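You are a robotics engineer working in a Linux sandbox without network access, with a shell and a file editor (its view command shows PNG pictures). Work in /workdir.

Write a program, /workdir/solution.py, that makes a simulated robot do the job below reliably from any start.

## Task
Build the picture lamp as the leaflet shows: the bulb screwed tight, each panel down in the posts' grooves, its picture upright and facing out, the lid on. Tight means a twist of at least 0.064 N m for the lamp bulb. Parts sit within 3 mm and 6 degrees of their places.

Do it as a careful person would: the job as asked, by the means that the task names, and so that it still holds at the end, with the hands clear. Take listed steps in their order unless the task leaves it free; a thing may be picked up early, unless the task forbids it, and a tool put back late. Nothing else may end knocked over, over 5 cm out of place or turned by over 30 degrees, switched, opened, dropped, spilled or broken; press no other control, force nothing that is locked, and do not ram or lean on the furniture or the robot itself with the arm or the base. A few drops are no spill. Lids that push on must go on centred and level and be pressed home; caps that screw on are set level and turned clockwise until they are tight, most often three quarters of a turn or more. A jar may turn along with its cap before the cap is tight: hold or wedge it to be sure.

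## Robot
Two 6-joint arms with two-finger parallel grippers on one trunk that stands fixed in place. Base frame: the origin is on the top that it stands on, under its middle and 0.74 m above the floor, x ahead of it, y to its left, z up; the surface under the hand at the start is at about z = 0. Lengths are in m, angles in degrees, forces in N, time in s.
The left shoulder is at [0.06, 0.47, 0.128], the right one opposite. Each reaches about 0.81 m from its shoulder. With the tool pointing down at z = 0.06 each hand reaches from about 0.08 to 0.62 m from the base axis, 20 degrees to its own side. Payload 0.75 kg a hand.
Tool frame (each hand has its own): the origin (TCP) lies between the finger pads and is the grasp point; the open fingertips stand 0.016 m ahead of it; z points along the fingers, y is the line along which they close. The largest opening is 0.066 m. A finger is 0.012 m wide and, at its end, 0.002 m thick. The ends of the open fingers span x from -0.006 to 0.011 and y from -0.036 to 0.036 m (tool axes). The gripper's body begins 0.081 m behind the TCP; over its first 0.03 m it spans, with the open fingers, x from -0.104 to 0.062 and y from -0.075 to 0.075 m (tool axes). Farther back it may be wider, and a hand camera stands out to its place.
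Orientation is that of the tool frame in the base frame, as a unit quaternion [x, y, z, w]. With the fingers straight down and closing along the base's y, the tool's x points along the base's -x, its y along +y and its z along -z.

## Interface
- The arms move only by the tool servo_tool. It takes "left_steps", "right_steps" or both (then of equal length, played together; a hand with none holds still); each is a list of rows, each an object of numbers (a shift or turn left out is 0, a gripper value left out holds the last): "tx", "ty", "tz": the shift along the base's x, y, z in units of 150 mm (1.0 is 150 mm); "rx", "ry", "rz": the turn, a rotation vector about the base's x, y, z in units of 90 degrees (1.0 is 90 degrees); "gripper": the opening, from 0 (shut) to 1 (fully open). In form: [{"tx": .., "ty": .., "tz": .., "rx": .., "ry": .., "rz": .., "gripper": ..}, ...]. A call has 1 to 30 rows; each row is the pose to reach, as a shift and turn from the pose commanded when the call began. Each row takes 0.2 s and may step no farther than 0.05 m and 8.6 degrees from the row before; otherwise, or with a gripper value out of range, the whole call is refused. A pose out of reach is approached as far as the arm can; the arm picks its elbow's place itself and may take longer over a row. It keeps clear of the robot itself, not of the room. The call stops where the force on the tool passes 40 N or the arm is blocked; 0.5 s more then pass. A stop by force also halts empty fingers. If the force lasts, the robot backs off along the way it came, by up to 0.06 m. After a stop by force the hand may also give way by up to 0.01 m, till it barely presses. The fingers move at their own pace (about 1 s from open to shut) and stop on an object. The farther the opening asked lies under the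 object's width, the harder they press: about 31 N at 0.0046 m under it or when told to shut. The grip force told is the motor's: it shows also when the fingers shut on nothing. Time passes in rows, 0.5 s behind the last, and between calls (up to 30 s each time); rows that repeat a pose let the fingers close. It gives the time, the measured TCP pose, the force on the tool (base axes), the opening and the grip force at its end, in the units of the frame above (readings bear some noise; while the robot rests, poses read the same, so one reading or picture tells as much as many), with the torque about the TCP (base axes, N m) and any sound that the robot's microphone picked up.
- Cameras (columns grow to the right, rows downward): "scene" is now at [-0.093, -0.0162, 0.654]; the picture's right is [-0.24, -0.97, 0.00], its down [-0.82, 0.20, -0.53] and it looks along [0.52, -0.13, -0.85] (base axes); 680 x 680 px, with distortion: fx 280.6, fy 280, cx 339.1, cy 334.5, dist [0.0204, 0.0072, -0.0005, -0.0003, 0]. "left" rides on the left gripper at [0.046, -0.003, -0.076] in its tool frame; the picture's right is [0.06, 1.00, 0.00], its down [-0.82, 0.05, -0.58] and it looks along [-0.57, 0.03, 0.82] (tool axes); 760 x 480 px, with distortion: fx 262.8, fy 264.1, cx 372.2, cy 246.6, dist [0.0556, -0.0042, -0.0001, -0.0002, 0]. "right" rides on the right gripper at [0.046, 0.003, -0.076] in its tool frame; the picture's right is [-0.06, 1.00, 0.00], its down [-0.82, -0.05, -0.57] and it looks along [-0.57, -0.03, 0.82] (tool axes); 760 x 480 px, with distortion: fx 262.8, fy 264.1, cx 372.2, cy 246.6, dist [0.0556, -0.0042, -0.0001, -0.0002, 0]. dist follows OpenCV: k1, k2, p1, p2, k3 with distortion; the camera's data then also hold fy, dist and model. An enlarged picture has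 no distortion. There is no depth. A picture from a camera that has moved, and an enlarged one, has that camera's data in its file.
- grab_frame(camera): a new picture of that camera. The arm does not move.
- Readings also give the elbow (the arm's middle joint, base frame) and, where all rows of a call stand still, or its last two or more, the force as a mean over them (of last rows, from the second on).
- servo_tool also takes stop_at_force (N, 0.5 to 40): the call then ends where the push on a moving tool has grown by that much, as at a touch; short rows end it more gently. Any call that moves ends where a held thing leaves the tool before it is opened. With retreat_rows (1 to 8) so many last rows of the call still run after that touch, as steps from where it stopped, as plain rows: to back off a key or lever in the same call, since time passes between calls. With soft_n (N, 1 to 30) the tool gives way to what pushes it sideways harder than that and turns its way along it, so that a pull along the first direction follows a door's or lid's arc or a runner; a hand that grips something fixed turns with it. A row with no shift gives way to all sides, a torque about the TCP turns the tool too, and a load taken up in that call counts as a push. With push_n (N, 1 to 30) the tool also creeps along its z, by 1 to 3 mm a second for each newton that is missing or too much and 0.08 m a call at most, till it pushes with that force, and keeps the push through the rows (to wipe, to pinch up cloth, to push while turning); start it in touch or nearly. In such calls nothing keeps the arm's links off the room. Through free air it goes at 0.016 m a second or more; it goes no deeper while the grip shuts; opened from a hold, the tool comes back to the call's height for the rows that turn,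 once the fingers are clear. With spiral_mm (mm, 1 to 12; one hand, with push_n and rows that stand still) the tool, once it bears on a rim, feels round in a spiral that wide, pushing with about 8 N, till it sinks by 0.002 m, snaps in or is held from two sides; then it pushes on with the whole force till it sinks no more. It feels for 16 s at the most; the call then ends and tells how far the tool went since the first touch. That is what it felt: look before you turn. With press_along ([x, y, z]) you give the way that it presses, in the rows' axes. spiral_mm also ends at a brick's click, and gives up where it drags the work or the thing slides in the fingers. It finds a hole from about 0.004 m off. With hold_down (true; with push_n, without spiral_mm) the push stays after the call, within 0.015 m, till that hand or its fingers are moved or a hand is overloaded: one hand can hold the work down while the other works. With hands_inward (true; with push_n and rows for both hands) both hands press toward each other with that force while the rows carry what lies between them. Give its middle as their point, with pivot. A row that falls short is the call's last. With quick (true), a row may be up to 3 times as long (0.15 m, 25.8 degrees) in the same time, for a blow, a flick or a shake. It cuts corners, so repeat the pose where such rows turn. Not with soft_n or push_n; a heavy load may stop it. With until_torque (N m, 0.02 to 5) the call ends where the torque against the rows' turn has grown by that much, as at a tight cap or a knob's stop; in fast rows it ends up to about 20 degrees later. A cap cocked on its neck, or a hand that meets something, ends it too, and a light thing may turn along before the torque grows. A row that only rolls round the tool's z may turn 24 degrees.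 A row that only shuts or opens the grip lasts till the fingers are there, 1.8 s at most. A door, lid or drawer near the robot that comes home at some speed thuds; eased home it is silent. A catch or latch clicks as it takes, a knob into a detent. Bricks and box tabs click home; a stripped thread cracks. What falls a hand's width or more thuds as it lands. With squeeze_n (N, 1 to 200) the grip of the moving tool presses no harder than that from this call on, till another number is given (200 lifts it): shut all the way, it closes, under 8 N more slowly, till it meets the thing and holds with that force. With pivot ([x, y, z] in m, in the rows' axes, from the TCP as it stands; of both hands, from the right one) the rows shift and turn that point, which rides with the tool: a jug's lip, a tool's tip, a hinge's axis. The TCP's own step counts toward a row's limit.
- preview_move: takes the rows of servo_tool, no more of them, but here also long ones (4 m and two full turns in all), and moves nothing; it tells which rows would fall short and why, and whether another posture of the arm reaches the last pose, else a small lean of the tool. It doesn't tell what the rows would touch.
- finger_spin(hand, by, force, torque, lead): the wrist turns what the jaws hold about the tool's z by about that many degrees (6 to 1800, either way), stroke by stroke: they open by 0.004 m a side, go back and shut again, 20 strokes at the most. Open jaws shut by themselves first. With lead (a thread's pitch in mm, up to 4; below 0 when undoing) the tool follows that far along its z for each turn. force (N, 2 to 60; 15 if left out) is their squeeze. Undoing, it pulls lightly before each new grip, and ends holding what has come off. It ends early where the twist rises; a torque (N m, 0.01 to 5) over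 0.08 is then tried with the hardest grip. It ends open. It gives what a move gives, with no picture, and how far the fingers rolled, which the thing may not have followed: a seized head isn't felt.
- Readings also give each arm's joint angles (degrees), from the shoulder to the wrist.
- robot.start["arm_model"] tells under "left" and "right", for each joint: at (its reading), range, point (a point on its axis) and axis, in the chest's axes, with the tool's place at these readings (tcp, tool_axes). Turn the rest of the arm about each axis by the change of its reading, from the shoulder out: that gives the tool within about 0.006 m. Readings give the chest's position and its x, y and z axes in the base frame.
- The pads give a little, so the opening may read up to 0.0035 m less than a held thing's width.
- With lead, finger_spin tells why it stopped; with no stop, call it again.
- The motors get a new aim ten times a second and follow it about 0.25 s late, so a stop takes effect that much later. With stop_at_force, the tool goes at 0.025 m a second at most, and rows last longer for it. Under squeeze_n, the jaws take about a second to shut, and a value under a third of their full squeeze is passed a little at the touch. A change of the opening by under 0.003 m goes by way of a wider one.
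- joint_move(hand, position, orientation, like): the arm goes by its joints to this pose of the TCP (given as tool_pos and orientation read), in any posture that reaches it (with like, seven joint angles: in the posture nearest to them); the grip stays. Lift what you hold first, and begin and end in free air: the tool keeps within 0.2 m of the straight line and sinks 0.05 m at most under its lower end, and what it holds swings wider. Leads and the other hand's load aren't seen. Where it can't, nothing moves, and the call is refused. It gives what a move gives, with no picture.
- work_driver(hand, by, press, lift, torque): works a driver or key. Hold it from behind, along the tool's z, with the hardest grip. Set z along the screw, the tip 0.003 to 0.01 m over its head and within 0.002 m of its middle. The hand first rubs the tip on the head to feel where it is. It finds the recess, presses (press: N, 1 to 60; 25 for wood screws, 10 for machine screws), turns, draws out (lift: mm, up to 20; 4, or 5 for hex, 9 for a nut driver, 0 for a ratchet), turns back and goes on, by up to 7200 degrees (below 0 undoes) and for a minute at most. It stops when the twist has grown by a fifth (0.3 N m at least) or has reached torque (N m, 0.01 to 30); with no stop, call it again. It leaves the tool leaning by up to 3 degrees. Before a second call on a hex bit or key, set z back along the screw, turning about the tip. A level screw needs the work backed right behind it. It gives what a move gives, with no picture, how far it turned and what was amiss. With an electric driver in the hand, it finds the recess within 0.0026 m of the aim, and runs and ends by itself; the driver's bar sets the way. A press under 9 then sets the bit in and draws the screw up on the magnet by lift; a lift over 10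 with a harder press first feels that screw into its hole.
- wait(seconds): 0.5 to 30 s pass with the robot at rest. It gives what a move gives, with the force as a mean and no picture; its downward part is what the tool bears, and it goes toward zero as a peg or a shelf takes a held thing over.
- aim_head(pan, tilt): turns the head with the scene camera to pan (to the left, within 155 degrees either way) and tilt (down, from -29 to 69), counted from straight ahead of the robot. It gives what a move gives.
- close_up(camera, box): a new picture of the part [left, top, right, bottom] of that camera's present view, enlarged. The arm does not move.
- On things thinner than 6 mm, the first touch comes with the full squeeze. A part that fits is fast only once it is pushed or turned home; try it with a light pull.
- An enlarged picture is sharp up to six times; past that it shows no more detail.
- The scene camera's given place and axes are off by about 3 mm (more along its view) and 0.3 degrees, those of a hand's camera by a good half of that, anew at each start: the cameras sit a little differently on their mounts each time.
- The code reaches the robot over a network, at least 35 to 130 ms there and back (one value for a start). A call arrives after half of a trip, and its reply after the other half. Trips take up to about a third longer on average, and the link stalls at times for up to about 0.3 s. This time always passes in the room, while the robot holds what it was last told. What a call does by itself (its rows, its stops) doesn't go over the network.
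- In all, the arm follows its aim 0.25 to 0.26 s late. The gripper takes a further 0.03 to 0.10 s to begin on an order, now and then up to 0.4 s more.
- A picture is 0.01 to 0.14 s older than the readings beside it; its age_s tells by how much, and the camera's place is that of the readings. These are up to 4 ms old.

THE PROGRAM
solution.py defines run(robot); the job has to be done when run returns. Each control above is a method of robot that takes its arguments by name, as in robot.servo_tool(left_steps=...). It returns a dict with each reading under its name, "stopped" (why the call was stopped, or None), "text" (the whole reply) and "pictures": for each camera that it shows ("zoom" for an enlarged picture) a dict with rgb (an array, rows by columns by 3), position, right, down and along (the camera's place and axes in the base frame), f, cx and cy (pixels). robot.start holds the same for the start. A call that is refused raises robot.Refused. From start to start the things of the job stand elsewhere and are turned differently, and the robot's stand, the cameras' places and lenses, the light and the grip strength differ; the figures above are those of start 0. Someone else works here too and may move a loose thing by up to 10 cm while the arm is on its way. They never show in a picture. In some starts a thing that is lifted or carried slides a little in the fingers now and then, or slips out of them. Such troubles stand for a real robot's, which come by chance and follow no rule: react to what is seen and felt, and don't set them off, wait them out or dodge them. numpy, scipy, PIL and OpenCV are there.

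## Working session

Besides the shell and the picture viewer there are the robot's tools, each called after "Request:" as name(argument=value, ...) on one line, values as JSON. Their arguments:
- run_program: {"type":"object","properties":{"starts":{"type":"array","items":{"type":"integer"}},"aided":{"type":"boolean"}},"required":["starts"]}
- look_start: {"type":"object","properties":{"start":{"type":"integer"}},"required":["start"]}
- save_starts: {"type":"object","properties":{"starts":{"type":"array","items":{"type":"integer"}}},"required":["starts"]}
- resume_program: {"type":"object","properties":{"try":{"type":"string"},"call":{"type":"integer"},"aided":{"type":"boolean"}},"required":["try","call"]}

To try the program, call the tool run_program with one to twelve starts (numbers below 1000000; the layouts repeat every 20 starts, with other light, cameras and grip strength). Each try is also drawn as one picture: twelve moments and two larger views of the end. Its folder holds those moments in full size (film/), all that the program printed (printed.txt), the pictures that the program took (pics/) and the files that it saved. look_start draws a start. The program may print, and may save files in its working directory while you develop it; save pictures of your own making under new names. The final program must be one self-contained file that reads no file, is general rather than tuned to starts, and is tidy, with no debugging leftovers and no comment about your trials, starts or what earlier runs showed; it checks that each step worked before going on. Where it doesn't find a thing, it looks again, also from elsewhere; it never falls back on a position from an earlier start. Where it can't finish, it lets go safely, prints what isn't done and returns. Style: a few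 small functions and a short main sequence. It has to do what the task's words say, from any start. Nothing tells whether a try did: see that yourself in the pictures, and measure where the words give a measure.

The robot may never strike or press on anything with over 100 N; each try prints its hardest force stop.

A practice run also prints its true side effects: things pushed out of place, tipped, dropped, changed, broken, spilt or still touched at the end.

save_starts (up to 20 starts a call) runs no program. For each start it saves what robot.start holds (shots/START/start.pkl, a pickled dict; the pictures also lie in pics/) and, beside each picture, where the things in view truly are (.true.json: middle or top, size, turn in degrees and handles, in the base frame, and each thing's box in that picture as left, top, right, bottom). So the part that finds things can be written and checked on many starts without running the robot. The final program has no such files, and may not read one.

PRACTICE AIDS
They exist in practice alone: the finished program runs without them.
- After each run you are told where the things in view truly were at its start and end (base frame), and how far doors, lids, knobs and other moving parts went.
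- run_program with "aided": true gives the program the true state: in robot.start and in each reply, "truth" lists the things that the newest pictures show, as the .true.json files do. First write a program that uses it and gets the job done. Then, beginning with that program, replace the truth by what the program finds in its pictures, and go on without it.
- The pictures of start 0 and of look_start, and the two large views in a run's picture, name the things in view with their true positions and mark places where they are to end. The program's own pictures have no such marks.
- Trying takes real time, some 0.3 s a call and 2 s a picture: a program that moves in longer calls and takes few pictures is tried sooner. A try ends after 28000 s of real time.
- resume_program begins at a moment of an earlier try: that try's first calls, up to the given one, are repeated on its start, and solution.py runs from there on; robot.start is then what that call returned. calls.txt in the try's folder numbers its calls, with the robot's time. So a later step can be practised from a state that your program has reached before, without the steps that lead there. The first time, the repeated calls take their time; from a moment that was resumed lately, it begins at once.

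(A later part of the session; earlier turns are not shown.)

```bash
cd /workdir && ls && wc -l src/* dev/* && cat src/a_geom.py src/b_shape.py src/c_kit.py
```

```text
__pycache__
clr.py
dev
lg.py
mock.py
mont.py
pics
rep.py
runs
shots
sl.py
sm.py
solution.py
src
src_v1
start0
t.py
t2.py
t3.py
tab.py
tab2.py
v
    101 src/a_geom.py
     87 src/b_shape.py
     70 src/c_kit.py
    200 src/d_view.py
    306 src/e_arm.py
    122 src/f_find.py
    174 src/g_bench.py
    337 src/h_steps.py
      0 dev/__pycache__
     69 dev/dbg.py
     60 dev/ex.py
     31 dev/fault.py
     26 dev/kin.py
     50 dev/ld.py
     28 dev/rl.py
     60 dev/x.py
   1721 totalwc: dev/__pycache__: Is a directory
```

```bash
cd /workdir && cat src/d_view.py src/e_arm.py
```

```text
# ---------------------------------------------------------------- fitting shapes to pictures

EDGE_WEIGHT = 0.3  # of one edge point, per square pixel
# found: the share of the edge points that show; weakest: that share across the direction in which it is least.
Fit = collections.namedtuple("Fit", "move six knowledge points found weakest")
# Logarithms of red and blue over green, and a quarter of that of the brightness, less those of the table.
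COLOURS = {"table": (0, 0, -0.03), "red": (0.55, 0.1, -0.15), "white": (-0.16, 0.28, 0.03), "grey": (-0.22, 0.33, -0.25),
           "yellow": (-0.04, -0.42, -0.06), "blue": (-0.45, 0.52, -0.07), "green": (-0.48, -0.12, -0.07)}


def wood_tint(tints):
    return np.median(tints[tints[..., 0] - tints[..., 1] > 0.3], axis=0)


def camera_pose(picture):
    pose = shift(*picture["position"])
    pose[:3, :3] = Rotation.from_matrix(np.c_[picture["right"], picture["down"], picture["along"]]).as_matrix()
    return pose


class View:
    """A picture without distortion, with the pose of its camera."""

    def __init__(self, picture):
        self.pose = camera_pose(picture)
        self.focal = np.array([picture["f"], picture.get("fy", picture["f"])])
        self.centre = np.array([picture["cx"], picture["cy"]])
        self.rgb = np.ascontiguousarray(picture["rgb"], np.uint8)
        if picture.get("dist") is not None:
            lens = np.array([[self.focal[0], 0, self.centre[0]], [0, self.focal[1], self.centre[1]], [0, 0, 1]])
            self.rgb = cv2.undistort(self.rgb, lens, np.array(picture["dist"], float))
        self.size = np.array(self.rgb.shape[1::-1])
        self.tones = np.log(cv2.GaussianBlur(self.rgb.astype(np.float32), (0, 0), 0.8) + 40)
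        self.wanted = np.ones(self.rgb.shape[:2], np.float32)

    def tints(self):
        red, green, blue = np.log(cv2.blur(self.rgb, (3, 3)).astype(np.float32) + 10).transpose(2, 0, 1)
        return np.dstack([red - green, blue - green, (red + green + blue) / 12])

    def unlikeness(self, table):
        """For each colour, how far each pixel is from it, given the tint of the table."""
        tints = self.tints() - table
        return {colour: length(tints - np.float32(tint)) for colour, tint in COLOURS.items()}

    def keep_to(self, colours, table):
        """From now on, only edges next to one of these colours count."""
        far = self.unlikeness(table)
        near = np.min([far[colour] for colour in colours], axis=0) < np.min([*far.values()], axis=0) + 0.06
        self.wanted = cv2.dilate(np.float32(near), np.ones((9, 9)))

    def project(self, points):
        local = carry(inverse(self.pose), points)
        return local[..., :2] / np.maximum(local[..., 2:], 0.005) * self.focal + self.centre

    def crop(self, points, border):
        """The part of the view that shows the points and a border, in m, around them."""
        pixels, part = self.project(points), copy.copy(self)
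        border = 10 + border * self.focal[0] / length(points[0] - self.pose[:3, 3])
        low = np.clip(pixels.min(0) - border, 0, self.size - 40).astype(int)
        high = np.clip(pixels.max(0) + border, low + 40, self.size).astype(int)
        window = np.s_[low[1]:high[1], low[0]:high[0]]
        part.rgb, part.tones, part.wanted = self.rgb[window], self.tones[window], self.wanted[window]
        part.centre, part.size = self.centre - low, high - low
        return part

    def holds(self, pixels, border=3):
        return ((pixels > border) & (pixels < self.size - 1 - border)).all(-1)

    def shows(self, points, bodies, own=None):
        """Which points are in the picture and not behind one of the bodies."""
        seen = self.holds(self.project(points))
        for body in bodies:
            local = inverse(body.pose)
            margin = -0.05 * MM if body is own else body.margin
            seen[seen] = ~body.shape.hides(carry(local, self.pose[:3, 3]), carry(local, points[seen]), margin)
        return seen

    def pixel_size(self, body):
        return length(body.middle() - self.pose[:3, 3]) / self.focal[0]

    def outline(self, bodies, others=(), step=4):
        """Visible points on the bodies' edges, about step pixels apart, and the edges' normals in the picture."""
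        found = []
        for body in bodies:
            eye = carry(inverse(body.pose), self.pose[:3, 3])
            points, along = body.shape.outline(eye, step / self.focal[0])
            pair = carry(body.pose, np.stack([points, points + along * 0.1 * MM], 1))
            found.append(pair[self.shows(pair[:, 0], [*bodies, *others], body)])
        pairs = np.vstack(found)
        way = np.diff(self.project(pairs), axis=1)[:, 0]
        return pairs[:, 0], np.c_[-way[:, 1], way[:, 0]] / (length(way)[:, None] + 1e-12)

    def edge_maps(self, scale, pad):
        """For each of 12 directions, how clearly an edge runs across it, in a picture shrunk by scale."""
        small, wanted = (cv2.resize(picture, None, fx=1 / scale, fy=1 / scale, interpolation=cv2.INTER_AREA)
                         for picture in (self.tones, self.wanted))
        across, down = (cv2.Sobel(small, cv2.CV_32F, *order) / 4 for order in ((1, 0), (0, 1)))
        total = np.sqrt((across ** 2 + down ** 2).sum(2)) + 1e-6
        maps = []
        for angle in np.arange(12) * np.pi / 12:
            share = length(across * float(np.cos(angle)) + down * float(np.sin(angle))) / total
            maps.append(cv2.GaussianBlur(wanted * share ** 12 * total ** 2 / (total ** 2 + 0.15 ** 2), (0, 0), 0.8))
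        return np.pad(maps, ((0, 0), (pad, pad), (pad, pad)), constant_values=0.1)

    def search(self, choices, others, reach, grain):
        """Slides each choice of bodies over the picture; gives (score, choice, shift in pixels), best first."""
        scale = max(1.0, grain / self.pixel_size(choices[0][0]))
        pad = int(np.ceil(reach / self.pixel_size(choices[0][0]) / scale))
        maps, results = self.edge_maps(scale, pad + 1), []
        for index, bodies in enumerate(choices):
            points, normals = self.outline(bodies, others, 2 * scale)
            pixels = np.rint((self.project(points) + 0.5) / scale + 0.5).astype(int)
            ways = np.rint(np.arctan2(normals[:, 1], normals[:, 0]) * 12 / np.pi).astype(int) % 12
            score = np.zeros((2 * pad + 1, 2 * pad + 1), np.float32)
            for way, (u, v) in zip(ways, pixels):
                score += maps[way, v:v + 2 * pad + 1, u:u + 2 * pad + 1]
            _, best, _, place = cv2.minMaxLoc(score)
            results.append((best / (len(points) + 10), index, (np.array(place) - pad) * scale))
        return sorted(results, key=lambda result: -result[0]), scale

    def edges_near(self, pixels, normals, width):
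        """How far along its normal the likeliest edge lies from each pixel, and how clear it is."""
        steps = np.arange(-np.ceil(2.5 * width) - 2, np.ceil(2.5 * width) + 2.1, 0.5)
        grid = pixels[:, None] + normals[:, None] * steps[:, None]
        along = (normals[:, ::-1] * [1, -1])[:, None]
        profile = sum(cv2.remap(self.tones, (grid + side * along).astype(np.float32), None, cv2.INTER_CUBIC,
                                borderMode=cv2.BORDER_REPLICATE) for side in (-3, -1.5, 0, 1.5, 3)) / 5
        slope = length(profile[:, 2:] - profile[:, :-2])
        before, here, after = slope[:, :-2], slope[:, 1:-1], slope[:, 2:]
        places = steps[2:-2] + 0.25 * (before - after) / np.minimum(before - 2 * here + after, -1e-9)
        clear = np.where((here > before) & (here >= after), here ** 2 / (here ** 2 + 0.03 ** 2), 0)
        clear *= cv2.remap(self.wanted, np.float32(grid[:, 2:-2]), None, cv2.INTER_NEAREST)
        best = np.arange(len(pixels)), (clear * here ** 0.3 * np.exp(-0.5 * (steps[2:-2] / width) ** 2)).argmax(1)
        return np.where(clear[best] > 0, places[best], 0), clear[best]

    def slopes(self, points, frame):
        """How the points' pixels change with a small motion of the frame that carries them."""
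        steps = [frame @ motion(1e-5 * axis) @ inverse(frame) for axis in np.eye(6)]
        return np.stack([self.project(carry(step, points)) - self.project(points) for step in steps], -1) / 1e-5

    def slid(self, bodies, frame, doubt, six, slide):
        """The likeliest motion, from six on, that shifts the bodies' picture by slide pixels."""
        middle = np.mean([body.middle() for body in bodies], axis=0)
        aim = self.project(carry(about(frame, six), middle)) + slide
        for _ in range(3):
            point = carry(about(frame, six), middle)
            slopes = self.slopes(point, frame @ shift(*six[:3]))
            six = six + doubt @ slopes.T @ inverse(slopes @ doubt @ slopes.T) @ (aim - self.project(point))
        return six

    def refine(self, bodies, others, frame, doubt, six, width):
        """Moves the bodies together, from six on, till their edges lie on those of the picture."""
        prior = inverse(doubt)
        for near in np.geomspace(max(width, 1.5), 1.5, 8).tolist() + [1.5] * 2:
            move = about(frame, six)
            points, normals = self.outline([body.at(move @ body.pose) for body in bodies], others)
            if len(points) < 15:
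                return Fit(np.eye(4), np.zeros(6), np.zeros((6, 6)), 0, 0.0, 0.0)
            miss, clear = self.edges_near(self.project(points), normals, near)
            weight = clear / (1 + (miss / near) ** 2 / (0.25 if near < 2 else 1)) ** 2 * EDGE_WEIGHT
            slopes = np.einsum("na,nak->nk", normals, self.slopes(points, frame @ shift(*six[:3])))
            knowledge, pull = slopes.T * weight @ slopes, prior * (near / 1.5) ** 2
            six = six + np.linalg.solve(knowledge + pull, slopes.T @ (weight * miss) - pull @ six)
        found = clear * np.exp(-0.5 * miss ** 2)
        weakest = np.linalg.eigvals(inverse(normals.T @ normals + np.eye(2)) @ (normals.T * found @ normals)).real.min()
        return Fit(about(frame, six), six, knowledge, len(points), found.sum() / (len(points) + 5), weakest)

    def fit(self, bodies, others, frame, doubt, reach, tries=16):
        """Finds the bodies within reach of their poses; the motion and its doubt are in the frame's axes."""
        guesses = np.random.default_rng(0).multivariate_normal(np.zeros(6), doubt, tries // 2)
        guesses = np.vstack([np.zeros(6), guesses, -guesses])
        guesses = [self.slid(bodies, frame, doubt, six, self.slide_back(bodies, frame, six)) for six in guesses]
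        choices = [[body.at(about(frame, six) @ body.pose) for body in bodies] for six in guesses]
        ranking, scale = self.search(choices, others, reach, max(0.8 * MM, reach / 20))
        picked = ranking[:2]
        for entry in ranking:
            if len(picked) < 3 + tries // 30 and all(length(entry[2] - other[2]) > 2 * scale for other in picked):
                picked.append(entry)
        starts = [self.slid(bodies, frame, doubt, guesses[index], slide) for _, index, slide in picked]
        starts.append(np.zeros(6))
        fits = [self.refine(bodies, others, frame, doubt, six, wide * scale) for six in starts for wide in (1, 2.5)]
        return max(fits, key=lambda fit: fit.found + 0.1 * fit.weakest - 0.003 * fit.six @ inverse(doubt) @ fit.six)

    def match(self, choices, reach, others=()):
        """The first body of the best of these choices, moved onto the picture's edges, and the share of edges found."""
        view = self.crop(np.vstack([body.corners() for bodies in choices for body in bodies]), reach)
        ranking, scale = view.search(choices, others, reach, 1.2 * MM)
        doubt, results = spread([20, 20, 2], [1, 1, 4]), []
        for _, index, slide in ranking[:8]:
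            bodies, frame = choices[index], shift(*choices[index][0].pose[:3, 3])
            six = view.slid(bodies, frame, doubt, np.zeros(6), slide)
            fit = view.refine(bodies, others, frame, doubt, six, 2 * scale)
            results.append((bodies[0].at(fit.move @ bodies[0].pose), fit.found))
        return max(results, key=lambda result: result[1])

    def slide_back(self, bodies, frame, six):
        middle = np.mean([body.middle() for body in bodies], axis=0)
        return self.project(middle) - self.project(carry(about(frame, six), middle))


# ---------------------------------------------------------------- the arms

UPPER_ARM, FOREARM, HAND = np.array([0.05955, 0, 0.3]), 0.3, 0.1997
WIDEST = 0.066
OVER_PARTS, OVER_CARDS = 0.14, 0.225
DOWN = turn(y=np.pi)
WAIST, SHOULDER, ELBOW, TWIST, WRIST, ROLL = range(6)
ROW_KEYS = ("tx", "ty", "tz", "rx", "ry", "rz")
ROW_UNITS = np.array([0.15] * 3 + [QUARTER] * 3)
LOCAL_ERROR = spread(1.2, 0.25)


class Arm:
    """One arm: its kinematics, the lag of its soft joints, and how far its readings are from the truth."""

    def __init__(self, robot, side):
        self.robot, self.side = robot, side
        model = robot.start["arm_model"][side]
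        self.shoulder = np.add(model["point"][1], robot.start["chest position"]).round(3)
        self.limits = np.radians(model["range"])[[0, 1, 3, 4, 5, 6]]
        self.home = shift(0.22, 0.7 * self.shoulder[1], 0.31) @ DOWN
        # Offsets of the six joints, an error of the arm's stand and a last error that holds only nearby.
        self.errors, self.doubt = np.zeros(18), np.zeros((18, 18))
        self.doubt[:6, :6] = np.diag(np.radians([1.3, 0.8, 0.8, 2.5, 2, 2.5]) ** 2)
        self.doubt[6:12, 6:12], self.doubt[12:, 12:] = spread([7, 7, 3], [0.15, 0.15, 0.5]), LOCAL_ERROR
        self.joints, self.aim, self.way, self.gap = None, None, np.zeros(6), None
        self.held, self.source, self.sighted, self.obstacles = None, None, False, TRUNK.corners()
        self.read(robot.start)
        self.lens = View(robot.start["pictures"][side])
        self.mount, self.table = inverse(self.forward(self.joints)) @ self.lens.pose, wood_tint(self.lens.tints())
        fit = self.lens.fit(self.fingers(), [], self.lens.pose, spread(2, 0.1), 6 * MM, tries=40)
        self.mount = inverse(self.pose()) @ inverse(fit.move) @ self.lens.pose

    def forward(self, joints):
        waist, shoulder, elbow, twist, wrist, roll = joints
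        return (shift(*self.shoulder) @ turn(z=waist) @ turn(y=shoulder) @ shift(*UPPER_ARM)
                @ turn(y=elbow - QUARTER) @ shift(FOREARM) @ turn(twist) @ turn(y=wrist) @ turn(roll)
                @ shift(HAND) @ turn(y=QUARTER))

    def backward(self, pose):
        """The joint angles at which the tool reads as this pose; not numbers if it is out of reach."""
        x, y, z = pose[:3, 3] - HAND * pose[:3, 2] - self.shoulder
        upper, span, bend = length(UPPER_ARM), length([x, y, z]), np.arctan2(UPPER_ARM[0], UPPER_ARM[2])
        if not 0.05 < span < upper + FOREARM:
            return np.full(6, np.nan)
        waist = np.arctan2(y, x)
        elbow = np.arccos((span ** 2 - upper ** 2 - FOREARM ** 2) / (2 * upper * FOREARM)) + bend
        shoulder = np.arccos(z / span) - np.arccos((span ** 2 + upper ** 2 - FOREARM ** 2) / (2 * span * upper)) - bend
        rest = inverse(turn(z=waist) @ turn(y=shoulder + elbow - QUARTER)) @ pose @ turn(y=-QUARTER)
        return np.array([waist, shoulder, elbow, np.arctan2(rest[1, 0], -rest[2, 0]),
                         np.arccos(np.clip(rest[0, 0], -1, 1)), np.arctan2(rest[0, 1], rest[0, 2])])

    def pose(self, joints=None, errors=None):
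        """Where the tool truly is at these readings."""
        joints = self.joints if joints is None else joints
        errors = self.errors if errors is None else errors
        return motion(errors[6:12]) @ self.forward(joints + errors[:6]) @ motion(errors[12:])

    def joints_for(self, pose):
        errors = self.errors
        return self.backward(inverse(motion(errors[6:12])) @ pose @ inverse(motion(errors[12:]))) - errors[:6]

    def room(self, joints):
        """The angle left to the nearest joint limit, a stretched elbow or a straight wrist."""
        if np.isnan(joints).any():
            return -1.0
        return min(*(joints - self.limits[:, 0]), *(self.limits[:, 1] - joints),
                   joints[2] - 27 * DEG, joints[WRIST] - 12 * DEG, 110 * DEG - abs(joints[3]))

    @staticmethod
    def lag(joints):
        """How far each joint sags under the arm's weight, and how far friction keeps it behind."""
        lever = length(UPPER_ARM) * np.sin(joints[1] + 0.196) + FOREARM * np.sin(joints[1] + joints[2])
        return (np.radians([0, 3.35 * lever - 0.25, 0.43, 0, 0, 0]),
                np.radians([0.15, 1.8 * lever + 0.33, 0.48, 0.18, 0.2, 0.2]))

    def read(self, reply):
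        pose = shift(*reply[self.side + "_tool_pos"])
        pose[:3, :3] = Rotation.from_quat(reply[self.side + "_orientation"]).as_matrix()
        joints = self.backward(pose)
        if self.joints is not None:
            keep = np.r_[np.ones(12), np.full(6, np.exp(-length(joints - self.joints) / 2))]
            self.errors, self.doubt = self.errors * keep, self.doubt * np.outer(keep, keep)
            self.doubt[12:, 12:] += LOCAL_ERROR * (1.01 - keep[-1] ** 2)
        self.joints, self.gap = joints, reply[self.side + "_finger_gap"]
        self.reply = reply  #DEV
        return reply

    def restate(self, joints):
        """Goes to these joint angles by an absolute order, after which the commanded pose is known."""
        self.aim, self.way = joints - self.lag(joints)[0], np.zeros(6)
        pose = self.forward(self.aim)
        self.read(self.robot.joint_move(hand=self.side, position=pose[:3, 3].tolist(),
                                        orientation=Rotation.from_matrix(pose[:3, :3]).as_quat().tolist()))

    def send(self, aims, gap=None, **options):
        """Plays rows of commanded joint angles."""
        for first in range(0, len(aims), 30):
            batch, start = aims[first:first + 30], self.forward(self.aim)
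            rows = [dict(zip(ROW_KEYS, (offset(self.forward(aim), start) / ROW_UNITS).tolist())) for aim in batch]
            if gap is not None:
                rows[0]["gripper"] = float(min(gap / WIDEST, 1))
            reply = self.read(self.robot.servo_tool(**{self.side + "_steps": rows}, **options))
            self.aim = batch[-1]
            if reply["stopped"]:
                self.aim = self.joints
                raise Trouble(f"the {self.side} arm was stopped: {reply['stopped']}")

    def follow(self, path, gap=None, rest=True):
        """Leads each joint along the path by its lag; at rest, no joint is left straining against friction."""
        aims, last = [], self.joints
        for joints in path:
            sag, friction = self.lag(joints)
            self.way = np.clip(self.way + (joints - last) / (0.15 * DEG), -1, 1)
            aims.append(joints - sag + friction * self.way)
            last = joints
        if rest:
            aims += [aims[-1]] * 2 + [last - sag]
            self.way = np.zeros(6)
        self.send(aims, gap)

    def line(self, goal, step):
        """Joint angles along the straight way to the goal."""
        start = self.pose()
        way = offset(goal, start)
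        count = int(max(length(way[:3]) / step, length(way[3:]) / (5 * DEG))) + 1
        path = [self.joints_for(shift(*way[:3] * part) @ about(shift(*start[:3, 3]), np.r_[0, 0, 0, way[3:] * part]) @ start)
                for part in np.arange(1, count + 1) / count]
        if min(map(self.room, path)) < -4 * DEG:
            raise Trouble(f"the {self.side} arm does not reach there")
        path = np.unwrap([self.joints, *path], axis=0)[1:]
        return list(np.clip(path, *(self.limits + [DEG, -DEG]).T))

    def swing(self, start, end):
        """Joint angles from start to end, evenly and with a soft beginning and end."""
        poses = [self.forward(start + (end - start) * part) for part in np.linspace(0, 1, 9)]
        ways = np.array([offset(b, a) for a, b in zip(poses, poses[1:])])
        count = int(8 * max(length(ways[:, :3]).max() / 0.03, length(ways[:, 3:]).max() / (7 * DEG))) + 1
        parts = np.cumsum([0.4] + [1] * count + [0.4])
        return [start + (end - start) * part for part in parts / parts[-1]]

    def above(self, pose, level=OVER_PARTS):
        """The pose, raised till the hand and its load are over the level, and leaning as the reach needs."""
        corners = np.vstack([body.corners() for body in self.hand(pose, 0)])
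        lowest = corners[:, 2].min()
        pivot = shift(*corners[corners[:, 2] < lowest + 0.02, :2].mean(0), lowest)
        axis = np.cross(pose[:3, 3] - self.shoulder, UP)
        for lean in np.arange(15) * 3 * DEG:
            raised = shift(z=max(0, level - lowest)) @ about(pivot, np.r_[0, 0, 0, axis / length(axis) * lean]) @ pose
            if self.joints_for(raised)[ELBOW] > 38 * DEG:
                break
        return raised

    def hand(self, pose, gap):
        """The bodies of the hand at this pose, and its load."""
        return [Body("palm", PALM, pose), *self.fingers(pose, gap), *self.load(pose)]

    def clearance(self, pose, gap, points):
        near = points[length(points - pose[:3, 3]) < 0.22]
        return min(body.shape.distances(carry(inverse(body.pose), near)).min(initial=1) for body in self.hand(pose, gap))

    def move(self, goal, step=0.012, gap=None):
        self.follow(self.line(goal, step), gap)

    def routes(self, start, end):
        """Ways from start to end: low or over the leaflets, with the wrist's roll on the way, first or last."""
        high = [self.joints_for(self.above(self.pose(joints), OVER_CARDS)) for joints in (start, end)]
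        for first, last in [(start, end), high] if min(map(self.room, high)) > 0 else [(start, end)]:
            roll = np.eye(6)[ROLL] * (last - first)
            for between in (first, first + roll, last - roll):
                stops = [start, first, between, last, end]
                yield [joints for a, b in zip(stops, stops[1:]) if length(b - a) > 1e-3 for joints in self.swing(a, b)] or [end]

    def travel(self, goal, gap=None):
        """Goes up, and to the pose above the goal by a way that keeps clear of the trunk and the leaflets."""
        up, end = self.line(self.above(self.pose()), 0.02), self.joints_for(self.above(goal))
        if self.room(end) < -4 * DEG:
            raise Trouble(f"the {self.side} arm does not reach there")
        end = np.clip(end, *(self.limits + [2 * DEG, -2 * DEG]).T)

        def clear(path):
            return min(self.clearance(self.pose(joints), gap or self.gap, self.obstacles) for joints in path)

        enough = min(0.03, clear([up[-1], end]) - 2 * MM)
        route = max(self.routes(up[-1], end), key=lambda path: min(enough, clear(path)))
        self.follow(up, rest=False)
        self.follow(route, gap)
        if abs(self.joints - end).max() > 2 * DEG:
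            self.restate(end)

    def rest(self):
        if length(offset(self.home, self.pose())[:3]) > 0.05:
            self.travel(self.home)

    def grip(self, gap, **options):
        self.send([self.aim] * 2, gap, **options)

    def fingers(self, pose=None, gap=None):
        pose, gap = self.pose() if pose is None else pose, self.gap if gap is None else gap
        return [Body("finger", FINGER, pose @ np.diag([1, side, 1, 1]) @ shift(y=gap / 2), 1.5 * MM) for side in (1, -1)]

    def load(self, pose=None):
        """What the fingers hold, in the base frame."""
        return [self.held.at((self.pose() if pose is None else pose) @ self.held.pose)] if self.held else []

    def look(self, bodies, reach):
        """An enlarged picture of the bodies from this hand's camera."""
        self.lens.pose = self.pose() @ self.mount
        points = self.lens.outline(bodies, self.fingers())[0]
        if len(points) == 0:
            raise Trouble(f"the {bodies[0].name} is out of sight")
        part = self.lens.crop(points, reach)
        low = np.rint(self.lens.centre - part.centre).astype(int)
        view = View(self.robot.close_up(camera=self.side, box=[*low.tolist(), *(low + part.size).tolist()])["pictures"]["zoom"])
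        view.pose = self.lens.pose
        return view

    def pose_doubt(self):
        """How the true pose hangs on the errors, and its covariance, in the tool's axes."""
        back = inverse(self.pose())
        slopes = np.array([six_of(back @ self.pose(errors=self.errors + 1e-5 * axis)) for axis in np.eye(18)]).T / 1e-5
        return slopes, slopes @ self.doubt @ slopes.T

    def learn(self, fit, doubt):
        """Takes the hand's share of a seeming motion as its error; gives the share of the things seen."""
        before, gain = self.pose(), self.doubt @ self.pose_doubt()[0].T @ inverse(doubt)
        self.errors = self.errors + gain @ six_of(inverse(motion(fit.six)))
        self.doubt = self.doubt - gain @ (doubt - inverse(inverse(doubt) + fit.knowledge)) @ gain.T
        return self.pose() @ inverse(before) @ fit.move

    def sight(self, bodies, others, doubt, colours=()):
        """Fits the bodies in a new picture; their doubt is given in the tool's axes."""
        blur = np.sqrt(recast(doubt, self.pose(), bodies[0].pose).diagonal()[:2].max())
        best = None
        for wide, enough in ((1, 0.68), (2, 0.55), (4, 0)):
            reach = min(np.clip(3 * blur, 6 * MM, 0.04) * (1 + wide) / 2, 0.06)
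            view = self.look(bodies, reach / 2)
            if colours:
                view.keep_to(colours, self.table)
            tries = 120 if wide > 1 else 16 if reach < 0.012 else 40
            fit = view.fit(bodies, [*others, *self.fingers()], self.pose(), wide ** 2 * doubt, reach, tries)
            self.debug(view, bodies, others, fit)  #DEV
            if best is None or fit.found > max(best.found + 0.05, 0.55):
                best = fit
            if best.found > enough:
                break
        if best.found < 0.45:
            raise Missing(f"the {bodies[0].name} is not where it was expected")
        return best

    def grooves(self, post, others):
        """The post's pose, turned about its axis till its grooves lie as a new picture shows them."""
        view, others = self.look([post], 0.015), [*others, *self.fingers()]
        seen, _ = view.match([[post.at(post.pose @ pose)] for pose in around(np.eye(4), 36)], 0.015, others)
        expected = shift(*offset(seen.pose, post.pose)[:3]) @ post.pose
        poses = [pose @ quarter for pose in (seen.pose, expected) for quarter in around(np.eye(4))]
        fits = [view.refine([post.at(pose)], others, pose, spread(1, 1), np.zeros(6), 4) for pose in poses]
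        proofs = [(fit.found - 0.45) * fit.points for fit in fits]
        yaw = yaw_of(inverse(post.pose) @ poses[np.argmax(proofs)])
        self.note("grooves", max(proofs) / 1e3, yaw / DEG / 1e3)  #DEV
        return post.pose @ turn(z=yaw if max(proofs) > 0 else 0)

    def check_load(self):
        """Makes sure that the part is still held, and sees how it sits in the fingers."""
        kind = self.held.shape
        if not kind.width / 4 < self.gap < kind.width + 4 * MM:
            name, self.held = self.held.name, None
            raise Trouble(f"the {name} is not in the fingers")
        six = self.sight(self.load(), [], spread([2, 0.5, 2], kind.play)).six
        if kind is PANEL:  # it shows edge-on, which tells too little of its distance
            six[:3] -= six[2] * np.array([-0.06, 0, 1])
        self.held.pose = motion(six) @ self.held.pose

    def without_elbow(self, goal):
        """The joint angles that bring the load nearest to the goal with the elbow as it is."""
        joints, free = self.joints.copy(), np.delete(np.eye(6), ELBOW, axis=0)
        weights = np.array([1, 1, 1, 0.01, 0.01, 0.1])
        for _ in range(3):
            here = self.pose(joints) @ self.held.pose
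            slopes = np.array([offset(self.pose(joints + 1e-5 * axis) @ self.held.pose, here) for axis in free]) / 1e-5
            joints += np.linalg.lstsq((slopes * weights).T, offset(goal, here) * weights, rcond=None)[0] @ free
        return joints

    def hover(self, goal, height):
        """Brings the load to where a turn of the shoulder alone lowers it by height onto the goal."""
        joints = self.joints_for(goal @ inverse(self.held.pose))
        if self.room(joints) < -4 * DEG:
            raise Trouble(f"the {self.side} arm does not reach there")
        joints[SHOULDER] -= height / length(goal[:2, 3] - self.shoulder[:2])
        self.move(self.pose(joints))

    def dip(self, goal, slack):
        """Lines the load up with the light joints, then lowers it just past the goal with the shoulder."""
        for _ in range(5):
            wanted = self.without_elbow(goal)
            dipped = np.where(np.arange(6) == SHOULDER, wanted, self.joints)
            miss = offset(goal, self.pose(dipped) @ self.held.pose)
            if length([*miss[:2], 0.04 * miss[5]]) < slack:
                break
            sag, friction = self.lag(self.joints)
            aim = self.joints + wanted - dipped - sag
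            self.send([aim + friction * np.clip((wanted - dipped) / (0.08 * DEG), -1, 1)] * 3 + [aim])
        way = np.eye(6)[SHOULDER] * (self.without_elbow(goal) - self.joints + 0.5 * DEG)
        self.follow([self.joints + way * part for part in (0.25, 0.5, 0.75, 1)])
```

```bash
cd /workdir && cat src/f_find.py src/g_bench.py
```

```text
# ---------------------------------------------------------------- finding the parts

AREA, CELL = np.array([[0.0, -0.48], [0.58, 0.48]]), 4 * MM
GRID = np.stack(np.meshgrid(*(np.arange(*ends, CELL) for ends in AREA.T), 0.0, indexing="ij"), -1)[:, :, 0]


def overview(robot, zoom=4):
    """The work area as one picture, put together from enlarged parts of the scene camera's view."""
    whole = robot.grab_frame(camera="scene")["pictures"]["scene"]
    plain, side = View(whole), len(whole["rgb"]) // zoom
    pixels = np.clip(plain.project(block(*AREA.T, (0, 0.06))), 0, plain.size)
    low, high = pixels.min(0), pixels.max(0)
    focal, centre = zoom * whole["f"], zoom * (plain.centre - low)
    rgb = np.zeros((*np.int32(zoom * (high - low))[::-1], 3), np.uint8)
    for left, top in itertools.product(*(np.linspace(a, b - side, int((b - a) / (side - 8)) + 1).astype(int).tolist()
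                                         for a, b in zip(low, high))):
        part = robot.close_up(camera="scene", box=[left, top, left + side, top + side])["pictures"]["zoom"]
        scale = focal / part["f"]
        place = np.c_[scale * np.eye(2), centre - scale * np.array([part["cx"], part["cy"]])]
        cv2.warpAffine(np.uint8(part["rgb"]), place, rgb.shape[1::-1], rgb, borderMode=cv2.BORDER_TRANSPARENT)
    return View(dict(whole, rgb=rgb, f=focal, fy=focal, cx=centre[0], cy=centre[1], dist=None))


class Survey:
    """Searches a view of the table: places by their colours first, then poses by their edges."""

    def __init__(self, view):
        self.view = view
        table = wood_tint(self.sample(view.tints(), GRID))
        self.colours = np.uint8(np.argmin([*view.unlikeness(table).values()], axis=0))

    def sample(self, picture, points):
        pixels = np.clip(np.rint(self.view.project(points)), 0, self.view.size - 1).astype(int)
        return picture[pixels[..., 1], pixels[..., 0]]

    def has(self, colour, points):
        return self.sample(self.colours, points) == list(COLOURS).index(colour)

    def likeness(self, name, places, attitude):
        """How well the colours suit the part, standing so at these places."""
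        kind, colour = PARTS[name]

        def share(wanted, points):
            return self.has(wanted, places[..., None, :] + carry(attitude, points * MM)).mean(-1)

        air = kind.air[abs(kind.air[:, :2] @ attitude[2, :2]) < 12]
        alone = 1 - np.maximum(share(colour, air), 0.7 * share("white", air))
        return share(colour, kind.skin) * alone * (share(*kind.badge) if kind.badge else 1)

    def suits(self, bodies):
        """How well the colours and the edges suit these bodies together."""
        points, normals = self.view.outline(bodies)
        miss, clear = self.view.edges_near(self.view.project(points), normals, 2)
        panels = [self.has(PARTS[body.name][1], carry(body.pose, PANEL.skin * MM)).mean()
                  for body in bodies if body.shape is PANEL]
        return np.mean(clear * (abs(miss) < 2)) + sum(panels)

    def places(self, name, attitudes, count=5):
        """The likeliest places of the part in one of these attitudes."""
        kind, colour = PARTS[name]
        cards = sum(self.cards(), np.zeros(GRID.shape[:2], np.uint8))
        places = GRID[cv2.erode(cards, np.ones((7, 7))) == 0]
        places = places[self.has(colour, places[:, None] + carry(attitudes[0], kind.skin[::5] * MM)).mean(-1) > 0.1]
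        some = attitudes[::len(attitudes) // 13 + 1]
        score = np.max([self.likeness(name, places, attitude) for attitude in some], axis=0)
        for _ in range(count):
            if score.max(initial=0) > 0.2:
                yield places[score.argmax()]
                score[length(places - places[score.argmax()]) < 0.025] = 0

    def claim(self, body):
        """Marks the body's pixels as explained."""
        for piece in body.shape.pieces:
            hull = cv2.convexHull(np.int32(self.view.project(carry(body.pose, piece))))
            cv2.fillConvexPoly(self.colours, hull, len(COLOURS))
            cv2.polylines(self.colours, [hull], True, len(COLOURS), 5)

    def find(self, name, fallen=False, doubted=()):
        """The part, among what is not yet explained; None if it does not show. Doubted poses come last."""
        kind, finds = PARTS[name][0], []
        for attitudes in [kind.standing, kind.lying] if fallen and kind.lying else [kind.standing]:
            for place in self.places(name, attitudes, 3 if kind is POST else 5):
                body, found = self.view.match([[part(name, shift(*place) @ pose)] for pose in attitudes], 0.01)
                score = found * self.likeness(name, np.zeros(3), body.pose)
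                body.score = score  #DEV
                if score > (0.45 if name == "white panel" else 0.33):
                    finds.append((score * 0.7 ** body.count_in(doubted), body))
        if not finds:
            return None
        best = max(finds, key=lambda find: find[0])[1]
        self.claim(best)
        return self.facing(best) if kind is PANEL else best

    def facing(self, panel):
        """The panel, turned so that its x points the way its picture faces: that side is darker in the middle."""
        middle, rim = (np.median(self.sample(self.view.rgb, carry(panel.pose, block((0,), ys, range(40, 61, 2)) * MM)).sum(1))
                       for ys in (range(-8, 9), (-27, -26, 26, 27)))
        front_seen = carry(inverse(panel.pose), self.view.pose[:3, 3])[0] > 0
        return panel if front_seen == (middle < 0.85 * rim) else panel.at(panel.pose @ turn(z=np.pi))

    def free_room(self, leaving, staying):
        """For each cell of the table, the distance to the nearest thing other than the bodies that will leave."""
        leaving = [Body(body.name, body.shape, body.pose, 3 * MM) for body in leaving]
        free = self.has("table", GRID) | ~self.view.shows(GRID.reshape(-1, 3), leaving).reshape(GRID.shape[:2])
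        for corner in np.vstack([NOTHING, *(body.corners() for body in staying)]):
            free &= length(GRID[..., :2] - corner[:2]) > 8 * MM
        return CELL * cv2.distanceTransform(cv2.medianBlur(np.uint8(free), 3), cv2.DIST_L2, 5)

    def cards(self):
        """For each large white patch, which is a leaflet standing on the table, the cells in it."""
        white = cv2.morphologyEx(np.uint8(self.has("white", GRID)), cv2.MORPH_OPEN, np.ones((3, 3)))
        outlines = cv2.findContours(white, cv2.RETR_EXTERNAL, cv2.CHAIN_APPROX_SIMPLE)[0]
        return [cv2.fillConvexPoly(0 * white, cv2.convexHull(outline), 1)
                for outline in outlines if cv2.contourArea(outline) * CELL ** 2 > 0.005]

    def fences(self):
        """Points on fences around the leaflets. One that shows its print leans back."""
        for card in self.cards():
            rim = GRID[card > cv2.erode(card, np.ones((3, 3)), borderValue=0)]
            lean = 0.2 if self.has("red", GRID[card > 0]).mean() > 0.04 else 0
            for height in (0.04, 0.08, 0.12, 0.16, 0.2):
                yield rim + height * np.array([lean, 0, 1])
# ---------------------------------------------------------------- the bench

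RESTING = spread([2, 2, 0.3], [0.1, 0.1, 1])
SURVEYED = spread([4, 4, 2], [1, 1, 2])
NEARBY = spread(1.5, 0.6)
SEATED = spread([0.25, 0.25, 0.9], [0.5, 0.5, 1])
Plan = collections.namedtuple("Plan", "cost arm grip goal")


class Bench:
    """The two arms, the lamp as far as it is built, and the parts that are still loose."""

    def __init__(self, robot):
        self.robot, self.arms = robot, [Arm(robot, side) for side in ("left", "right")]
        self.arm, self.place = None, None  # the arm at work, and the lamp's pose
        self.built, self.pending = [part("base", np.eye(4))], None  # seated or on its way, in the lamp's frame
        self.loose, self.doubted, self.room = [], [], None
        self.screwed, self.twists = 0.0, []  # how far the bulb was turned, and against what twists

    def lamp(self, place=None):
        return [body.at((self.place if place is None else place) @ body.pose) for body in self.built]

    def seats(self, kind):
        return [body.pose for body in self.built if body.shape is kind]

    def at_hand(self, name):
        """The leftmost loose part of this name among those that gave the least trouble; None if there is none."""
        return min((body for body in self.loose if body.name == name), default=None,
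                   key=lambda body: (body.count_in(self.doubted), -body.pose[1, 3]))

    def beside(self, body):
        """All parts but this one."""
        return [other for other in self.loose + self.lamp()[body.shape is BASE:] if other is not body]

    def views(self):
        """Views of the table: from the head, then from either hand."""
        for arm in self.arms:
            arm.rest()
        for pan, tilt in ((0, 62), (25, 50)):
            self.robot.aim_head(pan=pan, tilt=tilt)
            yield overview(self.robot)
        for arm in self.arms:
            arm.travel(shift(0.25, 0.35 * arm.shoulder[1], 0.31) @ DOWN)
            view = View(self.robot.grab_frame(camera=arm.side)["pictures"][arm.side])
            view.pose = arm.pose() @ arm.mount
            arm.rest()
            yield view

    def find_lamp(self, survey):
        if len(self.built) == 1:
            base = survey.find("base")
            if base or self.place is None:
                return base and base.pose
        choices = [self.lamp(self.place @ turn(z=yaw)) for yaw in np.radians(range(-45, 45, 3))]
        base, found = survey.view.match(choices, 0.13)
        if len(self.built) > 2:
            place = max((base.pose @ pose for pose in around(np.eye(4))), key=lambda place: survey.suits(self.lamp(place)))
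            base, found = survey.view.match([self.lamp(place)], 0.01)
        if found < 0.4:
            return None
        for body in self.lamp(base.pose):
            survey.claim(body)
        return base.pose

    def survey(self, needed=()):
        """Finds the lamp and the loose parts anew, and looks on from elsewhere till it and the needed ones show."""
        missing, again = ["base", "lid", *PANELS, *["post"] * 4, "bulb"], self.place is not None
        for body in self.built + [arm.held for arm in self.arms if arm.held]:
            missing.remove(body.name)
        self.loose, seen = [], False
        for number, view in enumerate(self.views()):
            survey = Survey(view)
            place = self.find_lamp(survey)
            for body in self.loose:
                survey.claim(body)
            for name in list(missing):
                if body := survey.find(name, again, self.doubted):
                    self.loose.append(body)
                    missing.remove(name)
            if place is not None and not seen:
                self.place, seen = shift(*place[:2, 3]) @ turn(z=yaw_of(place)), True
                self.room = survey.free_room(self.lamp(), self.loose)
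            if number == 0:
                for arm in self.arms:
                    arm.obstacles = np.vstack([TRUNK.corners(), *survey.fences()])
            self.debug(survey)  #DEV
            if seen and all(map(self.at_hand, needed)):
                return
        raise Trouble(f"the {next(name for name in needed if not self.at_hand(name)) if seen else 'base'} is nowhere to be seen")

    def sight_lamp(self, arm, others=()):
        """Sees where the lamp is, and with that where the hand truly is."""
        doubt = arm.pose_doubt()[1] + recast(RESTING, self.place, arm.pose())
        fit = arm.sight(self.lamp(), [*others, *arm.load()], doubt)
        self.place = arm.learn(fit, doubt) @ self.place

    def inspect(self, arm, others=(), turns=(0, -30, 30, -60, 60)):
        """Looks at the lamp aslant, from the arm's own side or turned from there by one of these degrees."""
        x, y = self.place[:2, 3] - arm.shoulder[:2]
        poses = [arm.above(shift(*self.place[:2, 3], height) @ turn(z=np.arctan2(y, x) + angle * DEG) @ DOWN @ shift(0.08))
                 for height in (0.18, 0.245) for angle in turns]
        arm.travel(min(poses, key=lambda pose: max(0.6, awkwardness(arm, pose, WIDEST))), WIDEST)
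        self.sight_lamp(arm, others)

    def call(self, arm):
        """Gives the middle of the table to this arm. A new arm first learns its errors from the lamp."""
        for other in self.arms:
            if other is not arm:
                other.rest()
        self.arm = arm
        if not arm.sighted:
            self.inspect(arm)
            self.inspect(arm, turns=np.sign(arm.shoulder[1]) * np.array([80, 50, -50, -80]))
            arm.sighted = True

    def plan(self, body, goals, grips=None):
        """The hand, the grip and the index of the goal with which the body is best carried; None if there is none."""
        kind, plans = body.shape, []
        points = np.vstack([NOTHING, *(other.corners() for other in self.beside(body))])
        for arm, grip in itertools.product(self.arms, grips or grips_for(body)):
            start = body.pose @ grip
            cost = 15 * (1 + start[2, 2]) + sum(awkwardness(arm, shift(z=height) @ start, kind.opening, points)
                                                for height in (0, 0.045))
            for index, goal in enumerate(goals):
                if cost < min((plan.cost for plan in plans), default=np.inf):
                    ends = [shift(z=height) @ goal @ grip for height in (0, kind.depth + 0.01)]
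                    plans.append(Plan(cost + sum(awkwardness(arm, end, kind.opening, points) for end in ends),
                                      arm, grip, index))
        return min((plan for plan in plans if plan.cost < np.inf), key=lambda plan: plan.cost, default=None)

    def work_spot(self):
        """The free place at which the arms best reach the lamp's corners and sides, clear of the trunk."""
        cells = np.argwhere(self.room > 0.055)
        spots = []
        for yaw in np.radians(range(0, 90, 15)):
            def points(local):
                return GRID[tuple(cells.T)][:, None] + carry(turn(z=yaw), local * MM)

            def span(local):
                return np.max([length(points(local) - arm.shoulder * [1, 1, 0]).max(1) for arm in self.arms], axis=0)

            rim = np.rint((points(block(*[np.linspace(-54, 54, 7)] * 2, (0,)))[..., :2] - AREA[0]) / CELL).astype(int)
            room = self.room[tuple(np.clip(rim, 0, np.array(self.room.shape) - 1).T)].min(0)
            shortfalls = [(0.022 - room) / 0.006, (span(ring(41.5, 0, 4)) - 0.5) / 0.02, (span(square(40, 0)) - 0.53) / 0.02,
                          (0.13 - length(points(ring(45, 0, 8))).min(1)) / 0.015]
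            costs = (np.maximum(shortfalls, 0) ** 2).sum(0) + 100 * (room < 7 * MM)
            spots.append((costs.min(), shift(*GRID[tuple(cells[costs.argmin()])]) @ turn(z=yaw)))
        return min(spots, key=lambda spot: spot[0])[1]


def grips_on(height, yaws, leans=(0, -12, 12, -24, 24), back=0):
    """Poses of the tool, in a part's frame, with the pads' middle line through its axis at that height."""
    return [shift(z=height) @ turn(z=yaw) @ DOWN @ turn(y=lean * DEG) @ shift(-2.5 * MM, 0, -back)
            for lean in leans for yaw in yaws]


def grips_for(body):
    """The ways to hold the body. One that has fallen over is taken aslant, with the very tips of the fingers."""
    kind = body.shape
    if tilt_of(body.pose) < 45 * DEG:
        return grips_on(kind.grip, kind.grips)
    level = np.arctan2(body.pose[2, 1], body.pose[2, 0])
    level = level if kind is BULB else level - wrap(level, QUARTER)
    return grips_on(kind.grip - 5 * MM, (level, level + np.pi), (50, 56, 62, 68), 0.02 - kind.width / 2)


def awkwardness(arm, pose, gap, parts=NOTHING):
    """What it costs to have the hand at this pose: near the arm's limits, points of parts, or tall things."""
    room = arm.room(arm.joints_for(pose))
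    if room <= 0:
        return np.inf
    clear = min(arm.clearance(pose, gap, parts), carry(pose, PALM.corners)[:, 2].min())
    shares = np.array([room / (20 * DEG), clear / 0.02, arm.clearance(pose, gap, arm.obstacles) / 0.035])
    return np.maximum(0, 1 - shares) ** 2 @ [2, 3, 3] if shares.min() > 0 else np.inf
```

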